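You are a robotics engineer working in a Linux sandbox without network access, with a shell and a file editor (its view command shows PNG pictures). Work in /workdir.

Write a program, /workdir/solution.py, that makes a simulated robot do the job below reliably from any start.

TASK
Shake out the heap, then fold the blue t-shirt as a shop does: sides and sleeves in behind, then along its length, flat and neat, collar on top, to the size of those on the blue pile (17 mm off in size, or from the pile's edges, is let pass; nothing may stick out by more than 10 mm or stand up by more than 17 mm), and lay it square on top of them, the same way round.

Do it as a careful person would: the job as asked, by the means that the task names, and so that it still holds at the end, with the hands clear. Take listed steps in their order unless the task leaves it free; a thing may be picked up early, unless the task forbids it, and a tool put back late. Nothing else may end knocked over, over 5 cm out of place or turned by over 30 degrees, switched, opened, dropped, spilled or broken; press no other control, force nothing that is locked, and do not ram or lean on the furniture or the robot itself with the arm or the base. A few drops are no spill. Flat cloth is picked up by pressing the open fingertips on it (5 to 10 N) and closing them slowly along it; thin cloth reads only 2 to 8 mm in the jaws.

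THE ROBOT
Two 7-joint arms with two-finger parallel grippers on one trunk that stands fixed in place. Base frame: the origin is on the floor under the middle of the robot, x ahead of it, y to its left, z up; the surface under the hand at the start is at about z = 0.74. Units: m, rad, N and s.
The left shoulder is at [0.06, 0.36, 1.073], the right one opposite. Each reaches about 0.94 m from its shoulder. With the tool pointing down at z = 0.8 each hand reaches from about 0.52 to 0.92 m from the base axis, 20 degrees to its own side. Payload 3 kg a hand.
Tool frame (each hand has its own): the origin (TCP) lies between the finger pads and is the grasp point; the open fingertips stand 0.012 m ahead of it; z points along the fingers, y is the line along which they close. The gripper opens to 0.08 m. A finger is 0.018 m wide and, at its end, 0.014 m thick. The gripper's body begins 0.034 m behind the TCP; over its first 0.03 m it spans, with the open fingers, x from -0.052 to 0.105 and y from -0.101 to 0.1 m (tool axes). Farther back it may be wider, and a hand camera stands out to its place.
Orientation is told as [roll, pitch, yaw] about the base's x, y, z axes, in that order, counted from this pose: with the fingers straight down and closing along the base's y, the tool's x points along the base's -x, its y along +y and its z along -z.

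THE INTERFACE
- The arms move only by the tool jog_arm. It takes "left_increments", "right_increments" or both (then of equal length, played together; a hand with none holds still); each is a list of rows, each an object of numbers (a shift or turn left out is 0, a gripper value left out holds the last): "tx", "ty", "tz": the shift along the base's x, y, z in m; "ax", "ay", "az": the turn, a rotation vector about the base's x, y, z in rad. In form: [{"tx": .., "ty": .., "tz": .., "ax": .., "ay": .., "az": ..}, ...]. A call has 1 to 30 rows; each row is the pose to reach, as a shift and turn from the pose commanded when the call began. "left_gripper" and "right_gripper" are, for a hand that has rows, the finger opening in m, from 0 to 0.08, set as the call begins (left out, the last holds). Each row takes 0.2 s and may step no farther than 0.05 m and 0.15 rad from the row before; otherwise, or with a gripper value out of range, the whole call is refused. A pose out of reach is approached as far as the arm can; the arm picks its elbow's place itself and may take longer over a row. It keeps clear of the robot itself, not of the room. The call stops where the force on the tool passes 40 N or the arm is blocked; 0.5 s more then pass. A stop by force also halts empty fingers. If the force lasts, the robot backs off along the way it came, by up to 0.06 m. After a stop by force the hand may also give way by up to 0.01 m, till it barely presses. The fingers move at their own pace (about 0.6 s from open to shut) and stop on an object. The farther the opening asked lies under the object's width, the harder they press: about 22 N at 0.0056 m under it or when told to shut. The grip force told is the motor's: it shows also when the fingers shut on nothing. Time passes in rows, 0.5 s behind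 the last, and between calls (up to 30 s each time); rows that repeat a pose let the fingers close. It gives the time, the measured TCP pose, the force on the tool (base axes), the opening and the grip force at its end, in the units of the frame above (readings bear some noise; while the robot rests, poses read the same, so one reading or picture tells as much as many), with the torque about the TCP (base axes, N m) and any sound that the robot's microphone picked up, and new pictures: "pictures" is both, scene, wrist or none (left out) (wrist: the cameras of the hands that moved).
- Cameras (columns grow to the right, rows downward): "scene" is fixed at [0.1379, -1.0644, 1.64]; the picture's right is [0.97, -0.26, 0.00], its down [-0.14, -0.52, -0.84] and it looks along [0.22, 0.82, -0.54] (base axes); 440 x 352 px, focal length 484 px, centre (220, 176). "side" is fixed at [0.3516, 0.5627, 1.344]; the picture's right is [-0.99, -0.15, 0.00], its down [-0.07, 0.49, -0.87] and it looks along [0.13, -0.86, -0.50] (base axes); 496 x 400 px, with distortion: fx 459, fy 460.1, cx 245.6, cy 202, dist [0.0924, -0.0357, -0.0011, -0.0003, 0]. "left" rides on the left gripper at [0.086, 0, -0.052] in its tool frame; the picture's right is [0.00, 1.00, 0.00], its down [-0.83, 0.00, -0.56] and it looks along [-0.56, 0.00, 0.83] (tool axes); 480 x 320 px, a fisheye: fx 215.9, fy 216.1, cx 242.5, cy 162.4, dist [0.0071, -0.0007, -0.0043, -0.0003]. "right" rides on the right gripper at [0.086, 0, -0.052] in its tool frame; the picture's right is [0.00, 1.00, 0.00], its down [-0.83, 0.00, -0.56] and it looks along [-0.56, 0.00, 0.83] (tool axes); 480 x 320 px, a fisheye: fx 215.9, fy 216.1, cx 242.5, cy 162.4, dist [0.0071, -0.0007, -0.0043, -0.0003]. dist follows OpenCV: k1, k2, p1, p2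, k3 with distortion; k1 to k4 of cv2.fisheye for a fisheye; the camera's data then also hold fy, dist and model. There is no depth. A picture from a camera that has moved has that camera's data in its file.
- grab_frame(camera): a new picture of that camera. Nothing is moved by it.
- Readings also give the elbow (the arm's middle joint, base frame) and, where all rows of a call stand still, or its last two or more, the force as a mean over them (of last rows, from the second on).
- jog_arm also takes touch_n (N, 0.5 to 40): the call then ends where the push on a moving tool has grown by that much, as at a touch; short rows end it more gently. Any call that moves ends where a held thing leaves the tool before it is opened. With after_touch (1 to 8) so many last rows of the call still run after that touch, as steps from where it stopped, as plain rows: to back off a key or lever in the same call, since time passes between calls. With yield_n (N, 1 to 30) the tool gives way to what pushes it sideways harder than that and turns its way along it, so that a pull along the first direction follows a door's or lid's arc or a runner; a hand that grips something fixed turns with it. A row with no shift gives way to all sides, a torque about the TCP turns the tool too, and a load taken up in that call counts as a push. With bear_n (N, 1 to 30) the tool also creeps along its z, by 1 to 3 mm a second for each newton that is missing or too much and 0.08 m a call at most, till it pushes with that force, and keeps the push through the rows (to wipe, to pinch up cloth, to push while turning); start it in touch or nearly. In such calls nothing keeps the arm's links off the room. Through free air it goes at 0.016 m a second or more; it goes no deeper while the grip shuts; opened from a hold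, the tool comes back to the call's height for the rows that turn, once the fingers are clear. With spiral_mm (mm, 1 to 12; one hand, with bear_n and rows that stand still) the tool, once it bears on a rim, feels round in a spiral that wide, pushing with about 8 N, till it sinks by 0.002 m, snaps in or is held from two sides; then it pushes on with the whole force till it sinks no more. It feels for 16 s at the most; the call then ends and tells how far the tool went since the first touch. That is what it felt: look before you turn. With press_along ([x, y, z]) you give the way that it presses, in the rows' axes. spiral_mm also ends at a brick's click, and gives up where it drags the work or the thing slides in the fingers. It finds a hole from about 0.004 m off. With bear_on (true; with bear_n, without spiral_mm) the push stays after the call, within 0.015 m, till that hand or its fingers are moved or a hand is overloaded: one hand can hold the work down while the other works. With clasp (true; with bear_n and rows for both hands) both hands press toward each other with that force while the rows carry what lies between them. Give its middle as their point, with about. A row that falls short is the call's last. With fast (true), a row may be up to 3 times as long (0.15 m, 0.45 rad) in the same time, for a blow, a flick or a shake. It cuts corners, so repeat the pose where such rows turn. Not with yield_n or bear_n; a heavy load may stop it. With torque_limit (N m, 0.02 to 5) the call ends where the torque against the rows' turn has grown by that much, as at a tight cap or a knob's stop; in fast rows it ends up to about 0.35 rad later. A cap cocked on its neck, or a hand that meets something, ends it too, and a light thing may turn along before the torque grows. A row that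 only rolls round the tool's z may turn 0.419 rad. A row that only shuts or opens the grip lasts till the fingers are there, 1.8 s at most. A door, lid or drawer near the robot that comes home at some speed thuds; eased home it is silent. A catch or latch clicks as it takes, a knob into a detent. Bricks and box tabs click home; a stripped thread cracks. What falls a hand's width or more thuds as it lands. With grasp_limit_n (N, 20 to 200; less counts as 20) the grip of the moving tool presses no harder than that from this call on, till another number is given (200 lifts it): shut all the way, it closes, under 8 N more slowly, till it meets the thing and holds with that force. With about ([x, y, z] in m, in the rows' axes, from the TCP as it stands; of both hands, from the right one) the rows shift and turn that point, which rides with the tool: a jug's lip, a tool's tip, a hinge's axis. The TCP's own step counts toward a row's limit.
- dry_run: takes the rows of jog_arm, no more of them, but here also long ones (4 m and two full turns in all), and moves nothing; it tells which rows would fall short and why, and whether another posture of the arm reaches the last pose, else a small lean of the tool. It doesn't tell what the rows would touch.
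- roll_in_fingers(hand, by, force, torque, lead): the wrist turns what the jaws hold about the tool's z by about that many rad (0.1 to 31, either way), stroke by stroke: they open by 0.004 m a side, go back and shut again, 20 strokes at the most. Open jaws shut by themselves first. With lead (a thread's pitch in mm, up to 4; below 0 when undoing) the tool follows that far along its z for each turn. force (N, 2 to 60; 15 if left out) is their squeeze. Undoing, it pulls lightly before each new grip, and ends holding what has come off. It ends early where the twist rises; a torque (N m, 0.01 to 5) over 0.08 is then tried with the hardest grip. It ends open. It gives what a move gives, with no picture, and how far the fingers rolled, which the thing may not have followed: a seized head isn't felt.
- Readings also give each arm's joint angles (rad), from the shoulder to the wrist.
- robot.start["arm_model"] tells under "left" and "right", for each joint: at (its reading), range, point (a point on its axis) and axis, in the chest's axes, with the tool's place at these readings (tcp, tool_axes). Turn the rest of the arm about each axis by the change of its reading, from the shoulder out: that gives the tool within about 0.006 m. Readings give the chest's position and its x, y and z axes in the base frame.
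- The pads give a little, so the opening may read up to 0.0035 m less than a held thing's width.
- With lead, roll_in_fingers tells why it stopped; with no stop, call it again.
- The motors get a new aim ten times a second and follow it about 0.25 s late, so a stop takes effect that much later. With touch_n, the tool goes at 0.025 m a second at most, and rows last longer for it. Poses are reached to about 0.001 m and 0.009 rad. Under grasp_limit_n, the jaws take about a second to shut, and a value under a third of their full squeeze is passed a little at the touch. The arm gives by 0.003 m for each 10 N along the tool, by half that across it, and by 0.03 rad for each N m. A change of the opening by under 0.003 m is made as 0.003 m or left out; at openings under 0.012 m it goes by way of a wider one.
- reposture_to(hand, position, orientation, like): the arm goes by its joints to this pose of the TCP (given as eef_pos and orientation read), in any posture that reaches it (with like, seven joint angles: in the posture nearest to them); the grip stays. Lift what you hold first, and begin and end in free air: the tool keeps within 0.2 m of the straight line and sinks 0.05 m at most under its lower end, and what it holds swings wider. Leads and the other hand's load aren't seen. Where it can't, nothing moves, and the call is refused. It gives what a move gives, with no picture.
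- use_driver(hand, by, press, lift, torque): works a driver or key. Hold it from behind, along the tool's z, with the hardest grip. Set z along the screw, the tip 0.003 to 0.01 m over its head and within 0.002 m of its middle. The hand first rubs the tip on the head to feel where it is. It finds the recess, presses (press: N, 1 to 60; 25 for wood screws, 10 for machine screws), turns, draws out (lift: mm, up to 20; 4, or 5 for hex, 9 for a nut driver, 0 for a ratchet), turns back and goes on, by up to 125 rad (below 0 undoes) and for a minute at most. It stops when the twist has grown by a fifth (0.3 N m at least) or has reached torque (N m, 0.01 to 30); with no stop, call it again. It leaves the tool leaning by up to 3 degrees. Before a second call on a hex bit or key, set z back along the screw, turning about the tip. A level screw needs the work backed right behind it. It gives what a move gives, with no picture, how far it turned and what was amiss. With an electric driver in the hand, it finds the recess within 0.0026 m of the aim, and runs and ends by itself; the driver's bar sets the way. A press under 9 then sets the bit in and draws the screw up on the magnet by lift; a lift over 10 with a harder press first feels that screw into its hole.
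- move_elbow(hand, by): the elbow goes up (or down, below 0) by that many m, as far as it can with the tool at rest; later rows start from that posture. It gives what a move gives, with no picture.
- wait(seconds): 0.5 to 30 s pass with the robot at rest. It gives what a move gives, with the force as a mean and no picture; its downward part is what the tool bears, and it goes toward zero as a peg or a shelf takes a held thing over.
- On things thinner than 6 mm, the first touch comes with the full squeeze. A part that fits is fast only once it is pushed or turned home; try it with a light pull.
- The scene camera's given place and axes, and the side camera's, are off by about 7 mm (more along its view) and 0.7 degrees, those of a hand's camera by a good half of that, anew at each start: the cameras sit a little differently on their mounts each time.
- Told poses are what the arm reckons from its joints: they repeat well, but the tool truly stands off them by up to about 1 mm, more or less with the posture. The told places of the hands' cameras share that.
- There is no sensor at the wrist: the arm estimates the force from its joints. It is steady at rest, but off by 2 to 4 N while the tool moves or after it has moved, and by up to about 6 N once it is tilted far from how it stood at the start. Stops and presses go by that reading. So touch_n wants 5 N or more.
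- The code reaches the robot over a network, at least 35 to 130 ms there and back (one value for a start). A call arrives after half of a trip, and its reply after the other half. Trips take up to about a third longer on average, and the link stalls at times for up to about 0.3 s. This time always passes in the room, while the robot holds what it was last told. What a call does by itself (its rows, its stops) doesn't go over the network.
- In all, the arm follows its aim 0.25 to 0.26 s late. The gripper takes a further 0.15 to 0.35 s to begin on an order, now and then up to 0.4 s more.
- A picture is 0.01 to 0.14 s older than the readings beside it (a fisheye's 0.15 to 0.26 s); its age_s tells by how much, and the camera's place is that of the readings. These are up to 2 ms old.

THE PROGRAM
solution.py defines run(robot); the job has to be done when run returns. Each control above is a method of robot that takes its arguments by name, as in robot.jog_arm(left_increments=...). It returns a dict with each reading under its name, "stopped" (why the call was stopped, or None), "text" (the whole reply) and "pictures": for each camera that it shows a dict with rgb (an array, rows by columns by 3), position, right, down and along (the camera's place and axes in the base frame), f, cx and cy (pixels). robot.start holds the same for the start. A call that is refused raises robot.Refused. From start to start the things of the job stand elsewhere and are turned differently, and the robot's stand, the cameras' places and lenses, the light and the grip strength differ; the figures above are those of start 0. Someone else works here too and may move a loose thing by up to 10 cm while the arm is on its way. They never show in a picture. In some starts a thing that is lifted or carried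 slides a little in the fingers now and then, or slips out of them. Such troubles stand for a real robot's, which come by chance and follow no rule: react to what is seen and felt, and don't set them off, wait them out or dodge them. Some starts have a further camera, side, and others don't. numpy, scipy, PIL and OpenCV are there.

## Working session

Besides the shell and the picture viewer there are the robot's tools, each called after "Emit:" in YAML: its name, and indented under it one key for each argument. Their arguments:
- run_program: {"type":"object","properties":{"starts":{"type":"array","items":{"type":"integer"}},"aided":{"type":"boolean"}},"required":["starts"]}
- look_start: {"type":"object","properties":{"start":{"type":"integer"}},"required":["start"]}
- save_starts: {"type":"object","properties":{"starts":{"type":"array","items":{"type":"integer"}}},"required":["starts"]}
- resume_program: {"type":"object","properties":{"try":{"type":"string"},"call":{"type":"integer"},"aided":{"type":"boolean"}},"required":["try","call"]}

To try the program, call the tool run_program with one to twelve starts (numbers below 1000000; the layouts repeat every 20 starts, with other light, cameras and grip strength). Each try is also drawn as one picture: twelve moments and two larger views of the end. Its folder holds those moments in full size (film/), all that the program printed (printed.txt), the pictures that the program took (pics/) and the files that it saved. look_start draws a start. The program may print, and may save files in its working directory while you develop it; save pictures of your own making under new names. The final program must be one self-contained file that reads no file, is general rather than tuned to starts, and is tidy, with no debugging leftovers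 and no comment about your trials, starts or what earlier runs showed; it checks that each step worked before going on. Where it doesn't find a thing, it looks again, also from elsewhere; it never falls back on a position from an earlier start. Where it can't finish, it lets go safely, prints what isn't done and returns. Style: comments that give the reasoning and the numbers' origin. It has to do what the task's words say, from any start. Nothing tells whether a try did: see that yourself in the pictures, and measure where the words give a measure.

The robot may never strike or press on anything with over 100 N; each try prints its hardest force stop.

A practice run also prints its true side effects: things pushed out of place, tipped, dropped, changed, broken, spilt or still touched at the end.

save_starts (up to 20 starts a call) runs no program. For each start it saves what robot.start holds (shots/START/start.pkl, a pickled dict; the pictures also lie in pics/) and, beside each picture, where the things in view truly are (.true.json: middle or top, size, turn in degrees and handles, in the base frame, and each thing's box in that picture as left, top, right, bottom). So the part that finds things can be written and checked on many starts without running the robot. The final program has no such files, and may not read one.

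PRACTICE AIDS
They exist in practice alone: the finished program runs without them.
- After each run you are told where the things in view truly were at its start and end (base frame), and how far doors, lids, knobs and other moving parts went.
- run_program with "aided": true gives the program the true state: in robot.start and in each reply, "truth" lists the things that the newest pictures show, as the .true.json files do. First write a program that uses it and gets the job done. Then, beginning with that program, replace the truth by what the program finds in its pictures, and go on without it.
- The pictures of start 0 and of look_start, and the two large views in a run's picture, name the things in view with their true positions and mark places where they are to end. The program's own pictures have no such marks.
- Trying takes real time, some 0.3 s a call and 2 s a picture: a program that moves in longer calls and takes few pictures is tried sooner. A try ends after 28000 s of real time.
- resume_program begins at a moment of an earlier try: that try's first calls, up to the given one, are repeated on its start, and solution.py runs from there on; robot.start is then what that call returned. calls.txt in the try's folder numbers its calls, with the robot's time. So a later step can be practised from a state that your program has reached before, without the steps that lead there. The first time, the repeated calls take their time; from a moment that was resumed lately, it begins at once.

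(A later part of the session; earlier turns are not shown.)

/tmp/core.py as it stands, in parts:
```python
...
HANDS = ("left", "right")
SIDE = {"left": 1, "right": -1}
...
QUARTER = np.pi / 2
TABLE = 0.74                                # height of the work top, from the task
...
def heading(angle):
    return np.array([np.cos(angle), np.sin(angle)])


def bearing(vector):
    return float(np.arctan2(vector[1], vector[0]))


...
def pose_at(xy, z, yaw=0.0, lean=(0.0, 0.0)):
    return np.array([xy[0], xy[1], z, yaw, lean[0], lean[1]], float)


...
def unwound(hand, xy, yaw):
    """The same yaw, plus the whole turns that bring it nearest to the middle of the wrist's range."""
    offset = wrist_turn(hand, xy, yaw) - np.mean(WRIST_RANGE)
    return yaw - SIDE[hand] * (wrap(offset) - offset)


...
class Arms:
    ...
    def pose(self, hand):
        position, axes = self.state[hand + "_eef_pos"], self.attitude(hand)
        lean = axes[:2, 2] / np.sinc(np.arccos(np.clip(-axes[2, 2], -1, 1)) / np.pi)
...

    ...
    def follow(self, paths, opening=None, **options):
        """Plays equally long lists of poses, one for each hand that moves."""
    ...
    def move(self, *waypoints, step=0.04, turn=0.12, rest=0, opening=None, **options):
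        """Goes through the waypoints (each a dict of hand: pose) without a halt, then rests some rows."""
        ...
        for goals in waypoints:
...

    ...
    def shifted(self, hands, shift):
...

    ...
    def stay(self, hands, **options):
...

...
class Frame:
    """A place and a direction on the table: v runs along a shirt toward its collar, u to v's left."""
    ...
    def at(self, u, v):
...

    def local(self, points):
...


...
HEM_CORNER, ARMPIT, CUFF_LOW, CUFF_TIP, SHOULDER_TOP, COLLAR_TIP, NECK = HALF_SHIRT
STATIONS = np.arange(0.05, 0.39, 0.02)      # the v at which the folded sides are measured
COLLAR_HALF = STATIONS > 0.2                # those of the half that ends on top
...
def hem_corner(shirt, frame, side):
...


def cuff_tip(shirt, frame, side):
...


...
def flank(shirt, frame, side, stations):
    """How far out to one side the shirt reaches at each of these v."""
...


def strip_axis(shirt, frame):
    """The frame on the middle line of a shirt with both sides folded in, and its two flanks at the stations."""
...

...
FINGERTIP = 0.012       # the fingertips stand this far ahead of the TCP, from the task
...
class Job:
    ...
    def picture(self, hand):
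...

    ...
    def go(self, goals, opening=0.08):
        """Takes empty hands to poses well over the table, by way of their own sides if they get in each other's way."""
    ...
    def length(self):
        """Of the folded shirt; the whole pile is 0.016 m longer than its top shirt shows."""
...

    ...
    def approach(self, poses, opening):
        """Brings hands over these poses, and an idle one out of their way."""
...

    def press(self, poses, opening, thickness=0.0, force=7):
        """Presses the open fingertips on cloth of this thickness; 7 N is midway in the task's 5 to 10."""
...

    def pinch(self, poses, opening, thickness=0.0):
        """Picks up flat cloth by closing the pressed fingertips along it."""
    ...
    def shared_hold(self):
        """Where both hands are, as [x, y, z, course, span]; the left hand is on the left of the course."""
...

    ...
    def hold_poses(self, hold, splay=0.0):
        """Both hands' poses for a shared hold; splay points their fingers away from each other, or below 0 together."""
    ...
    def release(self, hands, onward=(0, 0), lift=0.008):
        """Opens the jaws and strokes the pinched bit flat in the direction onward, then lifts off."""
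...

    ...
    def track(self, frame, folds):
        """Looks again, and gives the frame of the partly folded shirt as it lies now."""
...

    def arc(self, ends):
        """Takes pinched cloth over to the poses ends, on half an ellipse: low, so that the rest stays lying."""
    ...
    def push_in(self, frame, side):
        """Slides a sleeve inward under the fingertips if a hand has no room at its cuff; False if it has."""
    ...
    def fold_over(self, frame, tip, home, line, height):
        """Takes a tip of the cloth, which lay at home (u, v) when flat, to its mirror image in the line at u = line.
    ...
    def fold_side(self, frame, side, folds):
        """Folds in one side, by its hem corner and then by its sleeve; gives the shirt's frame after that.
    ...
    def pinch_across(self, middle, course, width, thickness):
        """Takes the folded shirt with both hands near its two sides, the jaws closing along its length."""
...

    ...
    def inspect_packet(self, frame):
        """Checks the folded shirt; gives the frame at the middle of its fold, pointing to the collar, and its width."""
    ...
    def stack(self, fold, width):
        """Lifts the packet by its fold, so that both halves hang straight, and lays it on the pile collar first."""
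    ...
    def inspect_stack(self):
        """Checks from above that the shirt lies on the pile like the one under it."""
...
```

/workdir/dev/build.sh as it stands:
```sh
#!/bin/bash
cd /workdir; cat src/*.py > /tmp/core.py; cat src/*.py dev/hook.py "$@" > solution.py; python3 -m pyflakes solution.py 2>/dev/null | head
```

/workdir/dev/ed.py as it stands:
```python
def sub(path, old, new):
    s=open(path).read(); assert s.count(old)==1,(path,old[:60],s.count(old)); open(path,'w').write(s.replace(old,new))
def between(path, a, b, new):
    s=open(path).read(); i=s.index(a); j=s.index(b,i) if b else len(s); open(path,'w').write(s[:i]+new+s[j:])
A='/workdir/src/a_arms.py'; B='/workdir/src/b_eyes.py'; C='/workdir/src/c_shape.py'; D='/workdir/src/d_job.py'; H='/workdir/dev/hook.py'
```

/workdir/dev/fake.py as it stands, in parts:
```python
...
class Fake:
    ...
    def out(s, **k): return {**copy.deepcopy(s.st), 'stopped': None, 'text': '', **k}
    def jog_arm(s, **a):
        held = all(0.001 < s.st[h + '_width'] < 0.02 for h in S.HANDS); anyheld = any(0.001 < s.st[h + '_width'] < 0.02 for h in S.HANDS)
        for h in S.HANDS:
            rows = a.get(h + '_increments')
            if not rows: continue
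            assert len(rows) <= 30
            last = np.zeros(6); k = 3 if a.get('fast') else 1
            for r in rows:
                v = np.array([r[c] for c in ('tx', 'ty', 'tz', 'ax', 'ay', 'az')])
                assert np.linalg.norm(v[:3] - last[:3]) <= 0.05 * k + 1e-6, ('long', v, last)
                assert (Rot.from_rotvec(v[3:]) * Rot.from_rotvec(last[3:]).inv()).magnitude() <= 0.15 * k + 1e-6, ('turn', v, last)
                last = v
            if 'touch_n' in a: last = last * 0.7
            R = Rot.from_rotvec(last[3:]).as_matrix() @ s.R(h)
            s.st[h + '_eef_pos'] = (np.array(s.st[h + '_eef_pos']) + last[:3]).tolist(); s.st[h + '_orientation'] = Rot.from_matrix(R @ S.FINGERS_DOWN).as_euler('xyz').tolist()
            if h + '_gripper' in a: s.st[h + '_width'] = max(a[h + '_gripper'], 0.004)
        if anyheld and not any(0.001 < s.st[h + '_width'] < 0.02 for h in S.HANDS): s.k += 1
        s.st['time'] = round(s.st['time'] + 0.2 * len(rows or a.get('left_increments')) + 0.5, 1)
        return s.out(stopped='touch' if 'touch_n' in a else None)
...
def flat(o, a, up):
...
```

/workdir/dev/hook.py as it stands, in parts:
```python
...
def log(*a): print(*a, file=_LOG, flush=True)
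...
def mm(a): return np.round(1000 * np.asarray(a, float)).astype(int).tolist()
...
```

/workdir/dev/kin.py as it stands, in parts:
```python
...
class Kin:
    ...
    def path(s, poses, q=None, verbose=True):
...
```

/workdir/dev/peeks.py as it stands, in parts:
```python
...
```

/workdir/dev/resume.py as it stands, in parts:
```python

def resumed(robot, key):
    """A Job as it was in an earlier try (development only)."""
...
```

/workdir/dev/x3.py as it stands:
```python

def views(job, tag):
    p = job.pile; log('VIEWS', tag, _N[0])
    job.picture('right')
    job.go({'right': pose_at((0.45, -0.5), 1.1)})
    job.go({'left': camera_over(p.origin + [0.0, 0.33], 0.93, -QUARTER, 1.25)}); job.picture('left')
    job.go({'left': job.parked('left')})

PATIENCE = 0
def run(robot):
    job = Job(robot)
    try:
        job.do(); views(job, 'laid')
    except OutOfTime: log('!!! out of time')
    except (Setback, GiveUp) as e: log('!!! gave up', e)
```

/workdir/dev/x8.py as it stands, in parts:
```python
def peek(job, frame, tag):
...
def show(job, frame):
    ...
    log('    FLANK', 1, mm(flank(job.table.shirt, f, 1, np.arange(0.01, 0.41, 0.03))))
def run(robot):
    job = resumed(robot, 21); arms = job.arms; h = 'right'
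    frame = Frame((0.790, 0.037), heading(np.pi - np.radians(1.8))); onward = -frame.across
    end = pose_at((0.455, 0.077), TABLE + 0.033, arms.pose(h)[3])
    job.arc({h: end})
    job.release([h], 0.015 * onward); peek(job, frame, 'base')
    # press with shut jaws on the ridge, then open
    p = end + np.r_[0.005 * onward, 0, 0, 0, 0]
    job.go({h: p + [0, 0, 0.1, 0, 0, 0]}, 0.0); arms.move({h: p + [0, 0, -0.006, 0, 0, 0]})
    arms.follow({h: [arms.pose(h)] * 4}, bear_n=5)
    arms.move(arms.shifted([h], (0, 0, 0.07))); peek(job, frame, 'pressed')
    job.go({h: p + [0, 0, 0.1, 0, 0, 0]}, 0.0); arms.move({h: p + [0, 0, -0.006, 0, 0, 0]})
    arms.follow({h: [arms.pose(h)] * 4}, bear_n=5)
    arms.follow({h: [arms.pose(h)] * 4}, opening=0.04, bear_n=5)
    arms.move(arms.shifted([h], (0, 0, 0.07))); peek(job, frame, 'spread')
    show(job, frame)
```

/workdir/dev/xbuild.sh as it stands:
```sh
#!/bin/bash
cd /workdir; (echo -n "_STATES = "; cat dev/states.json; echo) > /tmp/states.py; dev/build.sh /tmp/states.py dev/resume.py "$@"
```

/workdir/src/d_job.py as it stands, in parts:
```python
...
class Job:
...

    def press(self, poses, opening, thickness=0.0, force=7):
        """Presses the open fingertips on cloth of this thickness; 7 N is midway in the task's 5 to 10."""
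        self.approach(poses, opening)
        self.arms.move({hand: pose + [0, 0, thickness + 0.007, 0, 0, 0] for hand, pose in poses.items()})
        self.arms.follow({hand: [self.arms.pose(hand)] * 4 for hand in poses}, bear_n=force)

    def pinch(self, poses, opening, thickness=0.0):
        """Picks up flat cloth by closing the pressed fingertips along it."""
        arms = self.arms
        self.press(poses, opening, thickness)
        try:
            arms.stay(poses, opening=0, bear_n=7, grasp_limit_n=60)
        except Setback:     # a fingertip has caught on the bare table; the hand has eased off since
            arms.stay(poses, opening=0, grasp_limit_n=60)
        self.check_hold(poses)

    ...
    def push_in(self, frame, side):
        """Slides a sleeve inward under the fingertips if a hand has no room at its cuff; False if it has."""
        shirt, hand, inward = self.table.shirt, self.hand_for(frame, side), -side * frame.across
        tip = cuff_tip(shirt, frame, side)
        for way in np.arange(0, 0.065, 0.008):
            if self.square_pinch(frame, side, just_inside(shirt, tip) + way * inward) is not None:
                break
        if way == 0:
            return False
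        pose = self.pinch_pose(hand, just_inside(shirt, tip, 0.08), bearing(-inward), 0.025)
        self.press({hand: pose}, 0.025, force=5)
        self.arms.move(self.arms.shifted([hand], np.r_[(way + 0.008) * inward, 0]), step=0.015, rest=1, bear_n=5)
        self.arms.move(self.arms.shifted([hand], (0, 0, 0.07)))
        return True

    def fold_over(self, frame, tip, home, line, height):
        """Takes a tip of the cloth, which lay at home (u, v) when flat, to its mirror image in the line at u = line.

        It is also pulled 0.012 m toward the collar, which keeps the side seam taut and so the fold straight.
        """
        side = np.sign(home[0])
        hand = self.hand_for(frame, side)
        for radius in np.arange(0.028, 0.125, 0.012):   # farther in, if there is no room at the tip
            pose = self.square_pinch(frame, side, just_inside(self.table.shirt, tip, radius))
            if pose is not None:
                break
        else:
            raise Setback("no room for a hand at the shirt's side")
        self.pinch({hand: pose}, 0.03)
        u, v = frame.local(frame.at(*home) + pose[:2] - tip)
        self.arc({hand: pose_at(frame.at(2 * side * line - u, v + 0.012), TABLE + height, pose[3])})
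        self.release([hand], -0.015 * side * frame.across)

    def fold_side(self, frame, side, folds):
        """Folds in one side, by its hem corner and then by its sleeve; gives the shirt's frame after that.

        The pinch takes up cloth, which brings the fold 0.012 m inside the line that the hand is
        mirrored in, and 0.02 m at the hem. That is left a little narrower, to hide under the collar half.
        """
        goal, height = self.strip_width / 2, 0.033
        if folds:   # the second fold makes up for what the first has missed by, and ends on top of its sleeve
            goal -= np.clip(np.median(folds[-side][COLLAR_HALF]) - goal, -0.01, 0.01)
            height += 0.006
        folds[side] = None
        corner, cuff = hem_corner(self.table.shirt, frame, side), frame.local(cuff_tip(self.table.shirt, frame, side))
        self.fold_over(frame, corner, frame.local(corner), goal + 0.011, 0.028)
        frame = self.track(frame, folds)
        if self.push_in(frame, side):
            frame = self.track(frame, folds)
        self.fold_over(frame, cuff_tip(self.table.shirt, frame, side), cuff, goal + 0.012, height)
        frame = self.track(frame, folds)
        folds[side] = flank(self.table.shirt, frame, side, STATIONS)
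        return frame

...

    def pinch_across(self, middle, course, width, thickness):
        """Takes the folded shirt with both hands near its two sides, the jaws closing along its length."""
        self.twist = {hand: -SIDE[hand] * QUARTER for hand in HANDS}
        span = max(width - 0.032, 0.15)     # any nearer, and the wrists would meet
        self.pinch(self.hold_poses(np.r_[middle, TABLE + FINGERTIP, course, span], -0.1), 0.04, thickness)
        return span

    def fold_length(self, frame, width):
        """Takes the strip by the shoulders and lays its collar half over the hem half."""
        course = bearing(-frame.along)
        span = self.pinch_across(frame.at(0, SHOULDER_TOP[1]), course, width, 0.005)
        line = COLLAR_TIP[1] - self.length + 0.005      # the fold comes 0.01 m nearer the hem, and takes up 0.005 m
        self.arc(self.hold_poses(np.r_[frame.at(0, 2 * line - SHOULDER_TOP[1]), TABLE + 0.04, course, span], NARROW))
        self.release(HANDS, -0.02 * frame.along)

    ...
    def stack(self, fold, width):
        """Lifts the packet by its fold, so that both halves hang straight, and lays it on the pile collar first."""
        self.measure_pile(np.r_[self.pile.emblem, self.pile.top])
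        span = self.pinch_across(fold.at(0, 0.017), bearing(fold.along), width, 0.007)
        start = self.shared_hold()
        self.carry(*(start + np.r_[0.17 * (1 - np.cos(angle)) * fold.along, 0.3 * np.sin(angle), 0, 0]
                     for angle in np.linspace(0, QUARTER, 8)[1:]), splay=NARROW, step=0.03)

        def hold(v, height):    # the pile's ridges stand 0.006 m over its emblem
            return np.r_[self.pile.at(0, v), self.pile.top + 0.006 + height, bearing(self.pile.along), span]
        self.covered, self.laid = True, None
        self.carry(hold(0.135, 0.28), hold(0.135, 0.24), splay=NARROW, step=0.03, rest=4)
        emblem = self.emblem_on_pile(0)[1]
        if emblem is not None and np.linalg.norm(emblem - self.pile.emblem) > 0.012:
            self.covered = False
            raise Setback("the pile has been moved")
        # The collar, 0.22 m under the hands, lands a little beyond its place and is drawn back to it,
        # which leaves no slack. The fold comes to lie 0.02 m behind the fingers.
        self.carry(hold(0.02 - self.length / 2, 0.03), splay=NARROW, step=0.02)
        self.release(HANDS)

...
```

View /workdir/view/m.png

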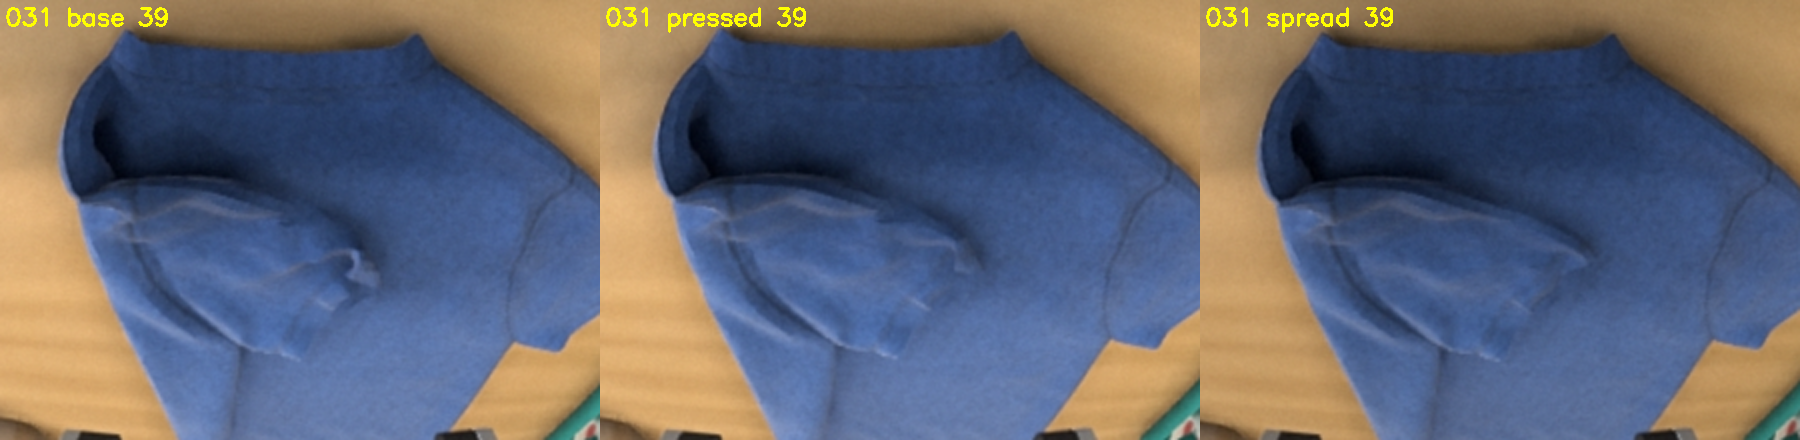

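```bash
cd /workdir; python3 - <<'E'
s=open('dev/x8.py').read(); s=s[:s.index('def run')]+'''def run(robot):
    job = resumed(robot, 21); arms = job.arms; h = 'right'
    frame = Frame((0.790, 0.037), heading(np.pi - np.radians(1.8))); onward = -frame.across
    end = pose_at((0.455, 0.077), TABLE + 0.024, arms.pose(h)[3])
    job.arc({h: end})
    arms.follow({h: [arms.pose(h)] * 4}, bear_n=4)
    arms.follow({h: [arms.shifted([h], np.r_[0.015 * onward * k / 3, 0])[h] for k in (1, 2, 3, 3)]}, opening=0.04, bear_n=4)
    arms.move(arms.shifted([h], (0, 0, 0.07))); peek(job, frame, 'low spread')
    p = pose_at(frame.at(0.075, 0.355), TABLE + 0.021, QUARTER)
    job.go({h: p + [0, 0, 0.1, 0, 0, 0]}, 0.035); arms.move({h: p}, step=0.02)
    arms.follow({h: [arms.pose(h)] * 8}, bear_n=8)
    arms.move(arms.shifted([h], (0, 0, 0.07))); peek(job, frame, 'loop pressed')
    job.go({h: p + [0, 0, 0.1, 0, 0, 0]}, 0.035); arms.move({h: p + np.r_[0.012 * frame.across, 0, 0, 0, 0]}, step=0.02)
    arms.follow({h: [arms.pose(h)] * 8}, bear_n=20)
    arms.move(arms.shifted([h], (0, 0, 0.07))); peek(job, frame, 'loop pressed hard')
    show(job, frame)
'''
open('dev/x8.py','w').write(s)
E
dev/xbuild.sh dev/x8.py
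```

```text
(no output)
```

Emit:
resume_program:
  try: "030_start21"
  call: 143
  aided: true

```text
start 21: the program ran to its end; ended at 301 s after 30 calls; force stops 0; side effects: none; picture: runs/032_start21/film.png
truly, at the start (base frame, m): blue t-shirt middle [0.464, -0.082, 0.776], its own corners (two of the hem, then the upper outer ends) [[0.529, -0.083, 0.742], [0.469, -0.088, 0.741], [0.427, 0.013, 0.741], [0.517, -0.158, 0.746]], the middle of its top edge [0.376, -0.081, 0.75], 19% lying open; folded blue t-shirt middle [0.46, -0.351, 0.771], turned -90.0 degrees; folded blue t-shirt middle [0.47, -0.348, 0.75], turned -93.0 degrees; small dropper bottle middle [0.358, 0.369, 0.773], turned -115.0 degrees; small dropper bottle middle [0.398, 0.411, 0.773], turned -65.0 degrees
truly, at the end (base frame, m): blue t-shirt middle [0.568, 0.073, 0.745], its own corners (two of the hem, then the upper outer ends) [[0.791, 0.19, 0.758], [0.75, 0.001, 0.766], [0.457, 0.083, 0.76], [0.465, 0.288, 0.748]], the middle of its top edge [0.368, 0.045, 0.743], 74% lying open
```

```bash
cd /workdir; python3 dev/peeks.py 031_start21 032_start21; grep '^\[' runs/032_start21/log.txt | cut -c1-140 | head -24
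```

```text
031 base 39 [[0.46, 0.084, 0.762], [0.468, 0.292, 0.748]]
031 pressed 39 [[0.462, 0.086, 0.757], [0.468, 0.292, 0.748]]
031 spread 39 [[0.461, 0.099, 0.753], [0.468, 0.292, 0.748]]
    FLANK 1 [75, 76, 79, 80, 81, 82, 83, 84, 87, 90, 91, 92, 91, 81]
032 low spread 39 [[0.457, 0.084, 0.761], [0.465, 0.288, 0.748]]
032 loop pressed 31 [[0.456, 0.084, 0.76], [0.465, 0.288, 0.748]]
032 loop pressed hard 31 [[0.457, 0.083, 0.76], [0.465, 0.288, 0.748]]
    FLANK 1 [78, 79, 80, 82, 83, 84, 87, 87, 88, 91, 93, 94, 93, 91]
[1] arc  t=268.4 real=49 R[0.454, 0.077, 0.762, -0.03, -0.002, 0.0] w=0.0032 F=[0.2, 0.4, 0.6] 
[2]   t=269.8 real=57 R[0.454, 0.077, 0.758, -0.03, -0.002, 0.0] w=0.0032 F=[1.4, 0.6, 3.4] 
[3]   t=271.2 real=66 R[0.455, 0.092, 0.758, -0.03, -0.002, -0.004] w=0.0402 F=[-0.6, 0.8, 1.9] 
[4]   t=272.2 real=71 R[0.455, 0.091, 0.826, -0.03, -0.002, -0.002] w=0.04 F=[-0.4, 0.7, -1.4] 
[5] rise<go<peek  t=273.4 real=73 R[0.455, 0.091, 0.93, -0.03, -0.002, -0.002] w=0.04 F=[-0.3, 0.2, 0.9] 
[6] go<peek  t=274.4 real=75 R[0.426, 0.051, 0.872, 0.0, 0.26, 0.0] w=0.08 F=[1.2, 0.2, -1.0] 
[7] snap right picture<peek
[8] rise<go  t=275.4 real=77 R[0.426, 0.05, 0.93, 0.0, 0.26, 0.0] w=0.08 F=[0.7, 1.8, -1.1] 
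[9] go  t=277.4 real=79 R[0.433, -0.027, 0.86, 1.569, 0.0, 0.0] w=0.0348 F=[0.8, 0.4, 0.4] 
[10]   t=278.9 real=83 R[0.432, -0.026, 0.761, 1.567, 0.0, 0.0] w=0.0348 F=[-0.4, 1.3, 0.3] 
[11]   t=281.1 real=98 R[0.433, -0.026, 0.758, 1.57, 0.0, 0.002] w=0.0348 F=[-0.4, 0.7, 7.5] 
[12]   t=282.1 real=104 R[0.432, -0.027, 0.824, 1.567, 0.002, -0.0] w=0.0348 F=[0.1, 0.6, -0.9] 
[13] rise<go<peek  t=283.1 real=105 R[0.432, -0.027, 0.93, 1.567, 0.002, -0.0] w=0.0348 F=[0.0, 1.3, -0.7] 
[14] go<peek  t=285.1 real=108 R[0.426, 0.051, 0.871, 0.002, 0.253, -0.002] w=0.08 F=[1.3, 0.7, 0.5] 
[15] snap right picture<peek
[16] rise<go  t=286.1 real=110 R[0.426, 0.05, 0.93, 0.002, 0.253, 0.001] w=0.08 F=[0.3, 0.2, -0.4] 
[17] go  t=288.2 real=113 R[0.433, -0.026, 0.861, 1.576, -0.0, 0.004] w=0.035 F=[0.5, 0.7, -0.2] 
[18]   t=290.0 real=119 R[0.432, -0.039, 0.762, 1.571, 0.002, -0.002] w=0.035 F=[-0.2, 0.4, 1.1] 
[19]   t=292.2 real=130 R[0.433, -0.038, 0.756, 1.574, 0.005, 0.005] w=0.0352 F=[-2.8, -1.8, 21.2] 
[20]   t=293.1 real=136 R[0.432, -0.04, 0.817, 1.571, 0.002, -0.002] w=0.035 F=[1.3, 1.7, -0.9] 
[21] rise<go<peek  t=294.1 real=138 R[0.432, -0.039, 0.93, 1.571, 0.004, -0.002] w=0.035 F=[-0.7, -0.8, 0.1] 
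[22] go<peek  t=296.2 real=139 R[0.426, 0.049, 0.871, -0.002, 0.256, 0.002] w=0.08 F=[0.7, 0.0, -0.1] 
[23] snap right picture<peek
[24] rise<go<look  t=297.3 real=141 R[0.426, 0.05, 0.93, 0.0, 0.256, 0.002] w=0.08 F=[0.3, 1.1, -0.8] 
```

View /workdir/view/m.png

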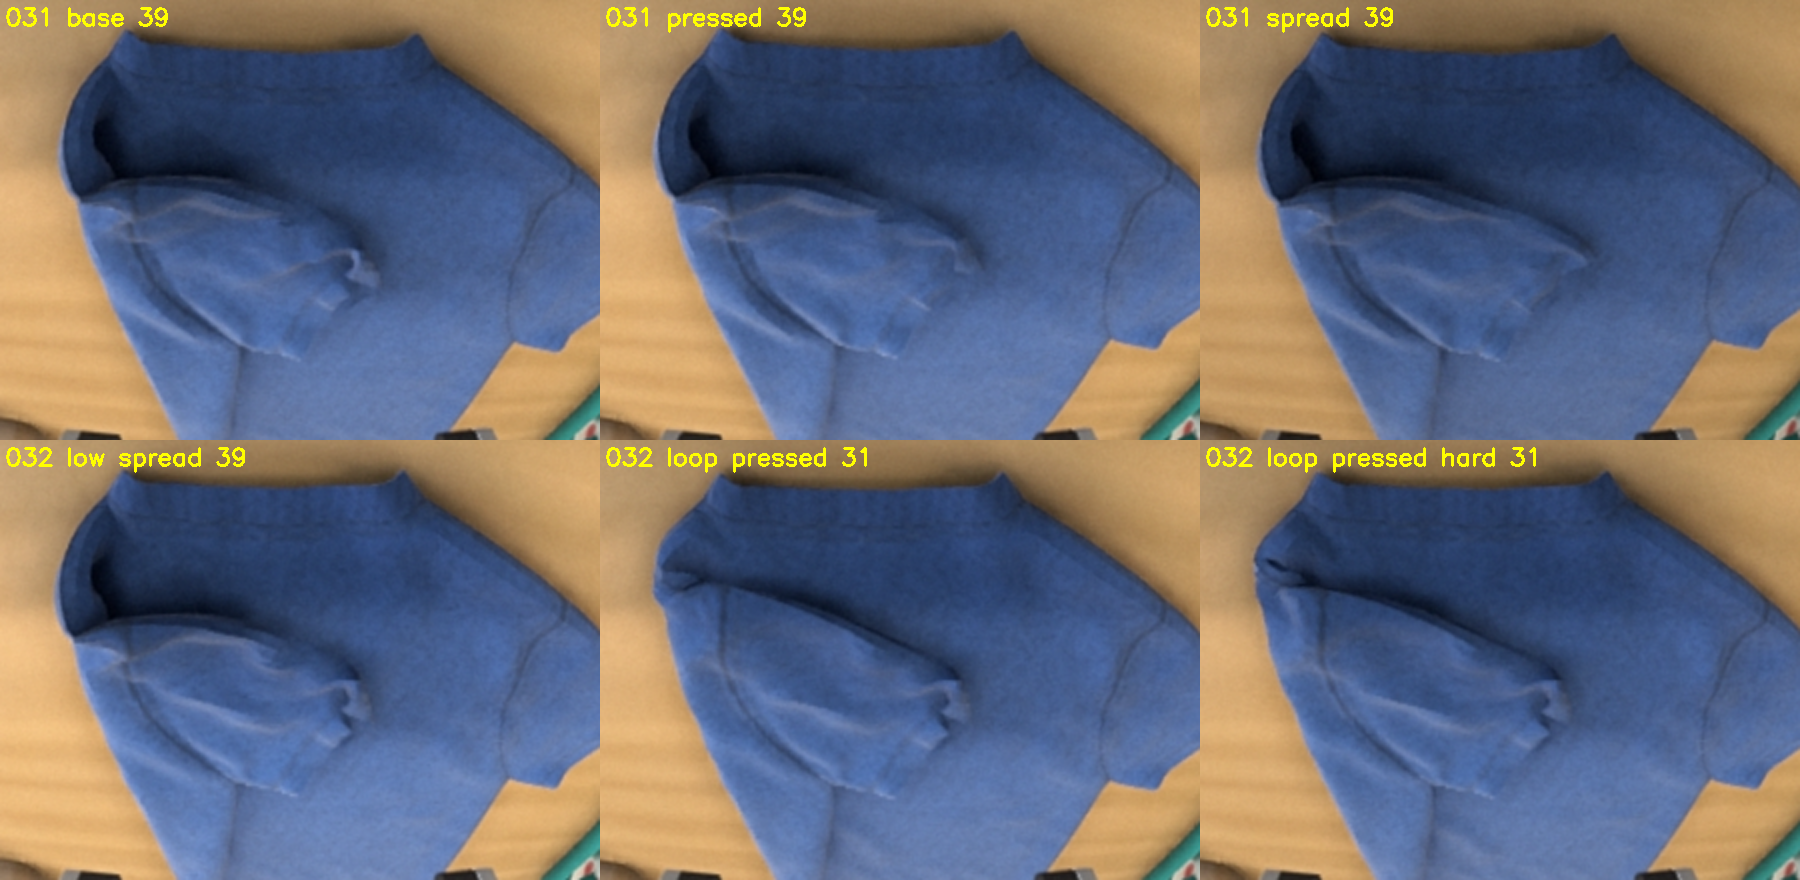

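```bash
cd /workdir; python3 - <<'E'
import sys,json; sys.path.insert(0,'dev')
from ed import *
between(D,'    def press(self, poses','    def pinch(self, poses','''    def bear_down(self, poses, thickness, force=7):
        """Presses the fingertips on cloth of this thickness; 7 N is midway in the task's 5 to 10."""
        self.arms.move({hand: pose + [0, 0, thickness + 0.007, 0, 0, 0] for hand, pose in poses.items()})
        self.arms.follow({hand: [self.arms.pose(hand)] * 4 for hand in poses}, bear_n=force)

    def pat(self, spots, opening, thickness):
        """Presses on one set of poses after another; cloth that has been pressed stays flat."""
        self.approach(spots[0], opening)
        for poses, following in zip(spots, spots[1:] + spots[-1:]):
            self.bear_down(poses, thickness)
            self.arms.move(*({hand: pose + [0, 0, thickness + 0.04, 0, 0, 0] for hand, pose in goals.items()}
                             for goals in (poses, poses, following)), step=0.045)

''')
sub(D,'''        self.press(poses, opening, thickness)
        try:''','''        self.approach(poses, opening)
        self.bear_down(poses, thickness)
        try:''')
sub(D,'''        self.press({hand: pose}, 0.025, force=5)
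''','''        self.approach({hand: pose}, 0.025)
        self.bear_down({hand: pose}, 0, force=5)
''')
sub(D,'''        self.arc({hand: pose_at(frame.at(2 * side * line - u, v + 0.012), TABLE + height, pose[3])})
        self.release([hand], -0.015 * side * frame.across)
''','''        end = frame.at(2 * side * line - u, v + 0.012)
        self.arc({hand: pose_at(end, TABLE + height, pose[3])})
        self.release([hand], -0.015 * side * frame.across)
        # The pinch has left the tip crumpled; shut jaws that are pressed on it and opened spread it out.
        self.arms.stay([hand], opening=0)
        self.bear_down({hand: pose_at(end - 0.005 * side * frame.across, TABLE + FINGERTIP, pose[3])}, height - 0.027, force=5)
        self.arms.follow({hand: [self.arms.pose(hand)] * 4}, opening=0.04, bear_n=5)
        self.arms.move(self.arms.shifted([hand], (0, 0, 0.07)))
''')
between(D,'        corner, cuff = hem_corner(self.table.shirt, frame, side), frame.local','        frame = self.track(frame, folds)\n        folds[side] = flank','''
        def cuff_reach():
            return abs(frame.local(cuff_tip(self.table.shirt, frame, side))[0])
        corner, reach = hem_corner(self.table.shirt, frame, side), cuff_reach()
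        self.fold_over(frame, corner, frame.local(corner), goal + 0.011, 0.028)
        frame = self.track(frame, folds)
        # A sleeve may lie askew or slack, so only a tip that stays turned in counts as shorter.
        cuff = side * min(max(reach, cuff_reach()), CUFF_TIP[0] + 0.005), CUFF_TIP[1] - 0.01
        if self.push_in(frame, side):
            frame = self.track(frame, folds)
        self.fold_over(frame, cuff_tip(self.table.shirt, frame, side), cuff, goal + 0.012, height)
''')
between(D,'    def pinch_across(self','        line = COLLAR_TIP[1]','''    def poses_across(self, middle, course, width):
        """Both hands' poses on the table near the two sides of the folded shirt, the jaws closing along its length."""
        self.twist = {hand: -SIDE[hand] * QUARTER for hand in HANDS}
        span = max(width - 0.032, 0.15)     # any nearer, and the wrists would meet
        return self.hold_poses(np.r_[middle, TABLE + FINGERTIP, course, span], -0.1)

    def fold_length(self, frame, width):
        """Creases the strip's sides, takes it by the shoulders and lays its collar half over the hem half."""
        course = bearing(-frame.along)
        self.pat([self.poses_across(frame.at(0, v), course, width) for v in (0.09, 0.24)], 0.06, 0.005)
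        self.pinch(self.poses_across(frame.at(0, SHOULDER_TOP[1]), course, width), 0.04, 0.005)
        span = self.shared_hold()[4]
''')
sub(D,'''        span = self.pinch_across(fold.at(0, 0.017), bearing(fold.along), width, 0.007)
        start = self.shared_hold()
''','''        self.pinch(self.poses_across(fold.at(0, 0.017), bearing(fold.along), width), 0.04, 0.007)
        start = self.shared_hold()
''')
sub(D,"bearing(self.pile.along), span]","bearing(self.pile.along), start[4]]")
E
python3 - <<'E'
s=open('/workdir/dev/x8.py').read(); s=s[:s.index('def run')]+'''def run(robot):
    global PATIENCE; PATIENCE = 0
    job = resumed(robot, 21); arms = job.arms; hand = h = 'right'; side = 1; self = job
    frame = Frame((0.790, 0.037), heading(np.pi - np.radians(1.8))); onward = -frame.across
    pose = arms.pose(h); end = np.array((0.455, 0.077)); height = 0.033
    self.arc({hand: pose_at(end, TABLE + height, pose[3])})
    self.release([hand], -0.015 * side * frame.across)
    self.arms.stay([hand], opening=0)
    self.bear_down({hand: pose_at(end - 0.005 * side * frame.across, TABLE + FINGERTIP, pose[3])}, height - 0.027, force=5)
    self.arms.follow({hand: [self.arms.pose(hand)] * 4}, opening=0.04, bear_n=5)
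    self.arms.move(self.arms.shifted([hand], (0, 0, 0.07)))
    folds = {1: None}; frame = job.track(frame, folds); folds[1] = flank(job.table.shirt, frame, 1, STATIONS)
    frame = job.fold_side(frame, -1, folds)
    peek(job, frame, 'strip')
    axis, flanks = strip_axis(self.table.shirt, frame); width = np.median(flanks.sum(axis=0)[COLLAR_HALF]); log('    STRIP', mm(axis.origin), mm(flanks.sum(0)))
    job.fold_length(axis, width)
    job.stack(*job.inspect_packet(axis))
    job.inspect_stack(); log('PEEK laid'); views(job, 'laid'); log('PEEK laid')
    p = job.pile; yaw = unwound(h, p.origin, bearing(p.along))
    for v in (-0.09, -0.05, -0.01, 0.03, 0.07):
        job.pat([{h: pose_at(p.at(u, v), p.top + FINGERTIP, yaw)} for u in (-0.023, 0.023)], 0.08, 0.018)
        job.picture(h); log('PEEK row', v)
    job.inspect_stack(); log('PEEK patted'); views(job, 'patted'); log('PEEK patted')
'''
open('/workdir/dev/x8.py','w').write(s)
E
dev/build.sh dev/x3.py; python3 dev/fake.py | tail -22; dev/xbuild.sh dev/x8.py
```

```text
!!! look at call 400: the shirt was not found
>>> let_go at call 400 t=387.7
!!! look at call 410: the shirt was not found
>>> let_go at call 410 t=391.5
!!! look at call 420: the shirt was not found
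>>> let_go at call 420 t=395.3
!!! look at call 430: the shirt was not found
>>> let_go at call 430 t=399.1
!!! look at call 440: the shirt was not found
>>> let_go at call 440 t=402.9
!!! look at call 450: the shirt was not found
>>> let_go at call 450 t=406.7
!!! look at call 460: the shirt was not found
>>> let_go at call 460 t=410.5
!!! look at call 470: the shirt was not found
>>> let_go at call 470 t=414.3
!!! look at call 480: the shirt was not found
>>> let_go at call 480 t=418.1
!!! gave up the shirt could not be spread out
[480] snap right picture<look<spread_out
[481] let_go<spread_out<do  t=418.8 real=45 L[0.551, 0.42, 1.133, -0.0, -0.494, 0.0] w=0.04 F=[0.0, 0.0, 0.0] R[0.551, -0.3, 1.133, 0.0, -0.494, 0.0] w=0.04 F=[0.0, 0.0, 0.0] 
Beginning anew: the shirt was not found.
```

```bash
cd /workdir; sed -i "s/= max(a\[h + '_gripper'\], 0.004)/= max(a[h + '_gripper'], 0.004 * ('grasp_limit_n' in a))/" dev/fake.py; dev/build.sh dev/x3.py; python3 dev/fake.py | grep -v FLANK | tail -42; dev/xbuild.sh dev/x8.py
```

```text
=== look at call 170 area=0.1398
    -> U 1
>>> turn_over at call 170 t=243.5
    -> span 0.270
=== look at call 186 area=0.1399
    -> D 180
    -> flat 0 [3, 4] [237, 233] hem [6, 5]
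    FRAME 186 [722, 50] -0.2 
>>> fold_sides at call 186 t=267.9
>>> fold_side at call 186 t=267.9
    OVER tip [152, 6] home [152, 6] line 97 end [49, 28] yaw off 0
=== look at call 202 area=0.1399
    FRAME 202 [721, 48] -0.1 [1]
>>> push_in at call 202 t=286.7 1
    OVER tip [234, 331] home [237, 325] line 98 end [-30, 333] yaw off 0
=== look at call 218 area=0.1066
    FRAME 218 [722, 47] -0.3 [1]
>>> fold_side at call 218 t=305.5
    OVER tip [-155, 5] home [-155, 5] line 97 end [-45, 28] yaw off 0
=== look at call 234 area=0.1066
    FRAME 234 [722, 48] -0.3 [1, -1]
>>> push_in at call 234 t=324.5 -1
=== look at call 243 area=0.1066
    FRAME 243 [722, 48] -0.3 [1, -1]
    OVER tip [-235, 333] home [-235, 325] line 98 end [-5, 320] yaw off 0
=== look at call 259 area=0.0731
    FRAME 259 [722, 48] -0.1 [1, -1]
    STRIP [722, 50] width 176 [176, 176, 176, 176, 176, 176, 176, 176, 176, 176, 176, 174, 174, 174, 174, 176, 174]
>>> fold_length at call 259 t=352.4
=== look at call 278 area=0.0366
    PACKET [-90, 90, 0, 204]
    FOLD [516, 50] -0.0 width 180 at v [0, 206]
>>> stack at call 278 t=376.3
>>> measure_pile at call 278 t=376.3
    PILE {"origin": [0.4406, -0.3297], "along": [0.9799, 0.1994], "across": [-0.1994, 0.9799], "width": 0.1748, "length": 0.2136, "top": 0.7766, "emblem": [0.4077, -0.3366]}
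    EMBLEM 0 [0, -34] [0, -34]
>>> inspect_stack at call 290 t=396.9
    EMBLEM 0.02 [0, -32] [0, -34]
    ONPILE [-83, 83, -102, 101]
VIEWS laid 293
[297] snap left picture<views
[298] go<views  t=405.0 real=12 L[0.45, 0.42, 1.08, 0.0, -0.0, 0.0] w=0.08 F=[0.0, 0.0, 0.0] 
```

Emit:
resume_program:
  try: "030_start21"
  call: 143
  aided: true

```text
start 21: the program ran to its end; ended at 497 s after 164 calls; force stops 0; side effects: none; picture: runs/033_start21/film.png
truly, at the start (base frame, m): blue t-shirt middle [0.464, -0.082, 0.776], its own corners (two of the hem, then the upper outer ends) [[0.529, -0.083, 0.742], [0.469, -0.088, 0.741], [0.427, 0.013, 0.741], [0.517, -0.158, 0.746]], the middle of its top edge [0.376, -0.081, 0.75], 19% lying open; folded blue t-shirt middle [0.46, -0.351, 0.771], turned -90.0 degrees; folded blue t-shirt middle [0.47, -0.348, 0.75], turned -93.0 degrees; small dropper bottle middle [0.358, 0.369, 0.773], turned -115.0 degrees; small dropper bottle middle [0.398, 0.411, 0.773], turned -65.0 degrees
truly, at the end (base frame, m): blue t-shirt middle [0.445, -0.346, 0.793], its own corners (two of the hem, then the upper outer ends) [[0.539, -0.339, 0.796], [0.51, -0.369, 0.792], [0.482, -0.298, 0.794], [0.447, -0.308, 0.79]], the middle of its top edge [0.559, -0.331, 0.785], 27% lying open; small dropper bottle middle [0.398, 0.411, 0.773], turned -65.0 degrees; small dropper bottle middle [0.398, 0.495, 0.773], turned -115.0 degrees; small dropper bottle middle [0.358, 0.453, 0.773], turned -90.0 degrees; small dropper bottle middle [0.358, 0.369, 0.773], turned -115.0 degrees; icing bottle middle [0.438, -0.59, 0.791], turned -90.0 degrees; colour holder middle [0.468, 0.495, 0.753], turned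 -90.0 degrees; icing bottle middle [0.518, -0.59, 0.791], turned -90.0 degrees; small dropper bottle middle [0.358, 0.537, 0.773], turned -65.0 degrees; small dropper bottle middle [0.398, 0.579, 0.773], turned -90.0 degrees; folded blue t-shirt middle [0.46, -0.351, 0.771], turned -90.0 degrees; icing bottle middle [0.598, -0.59, 0.791], turned -90.0 degrees; star nozzle middle [0.488, -0.66, 0.759], turned -90.0 degrees; round nozzle middle [0.428, -0.66, 0.758], turned -90.0 degrees; folded blue t-shirt middle [0.47, -0.348, 0.75], turned -93.0 degrees; small dropper bottle middle [0.358, 0.621, 0.773], turned -115.0 degrees
```

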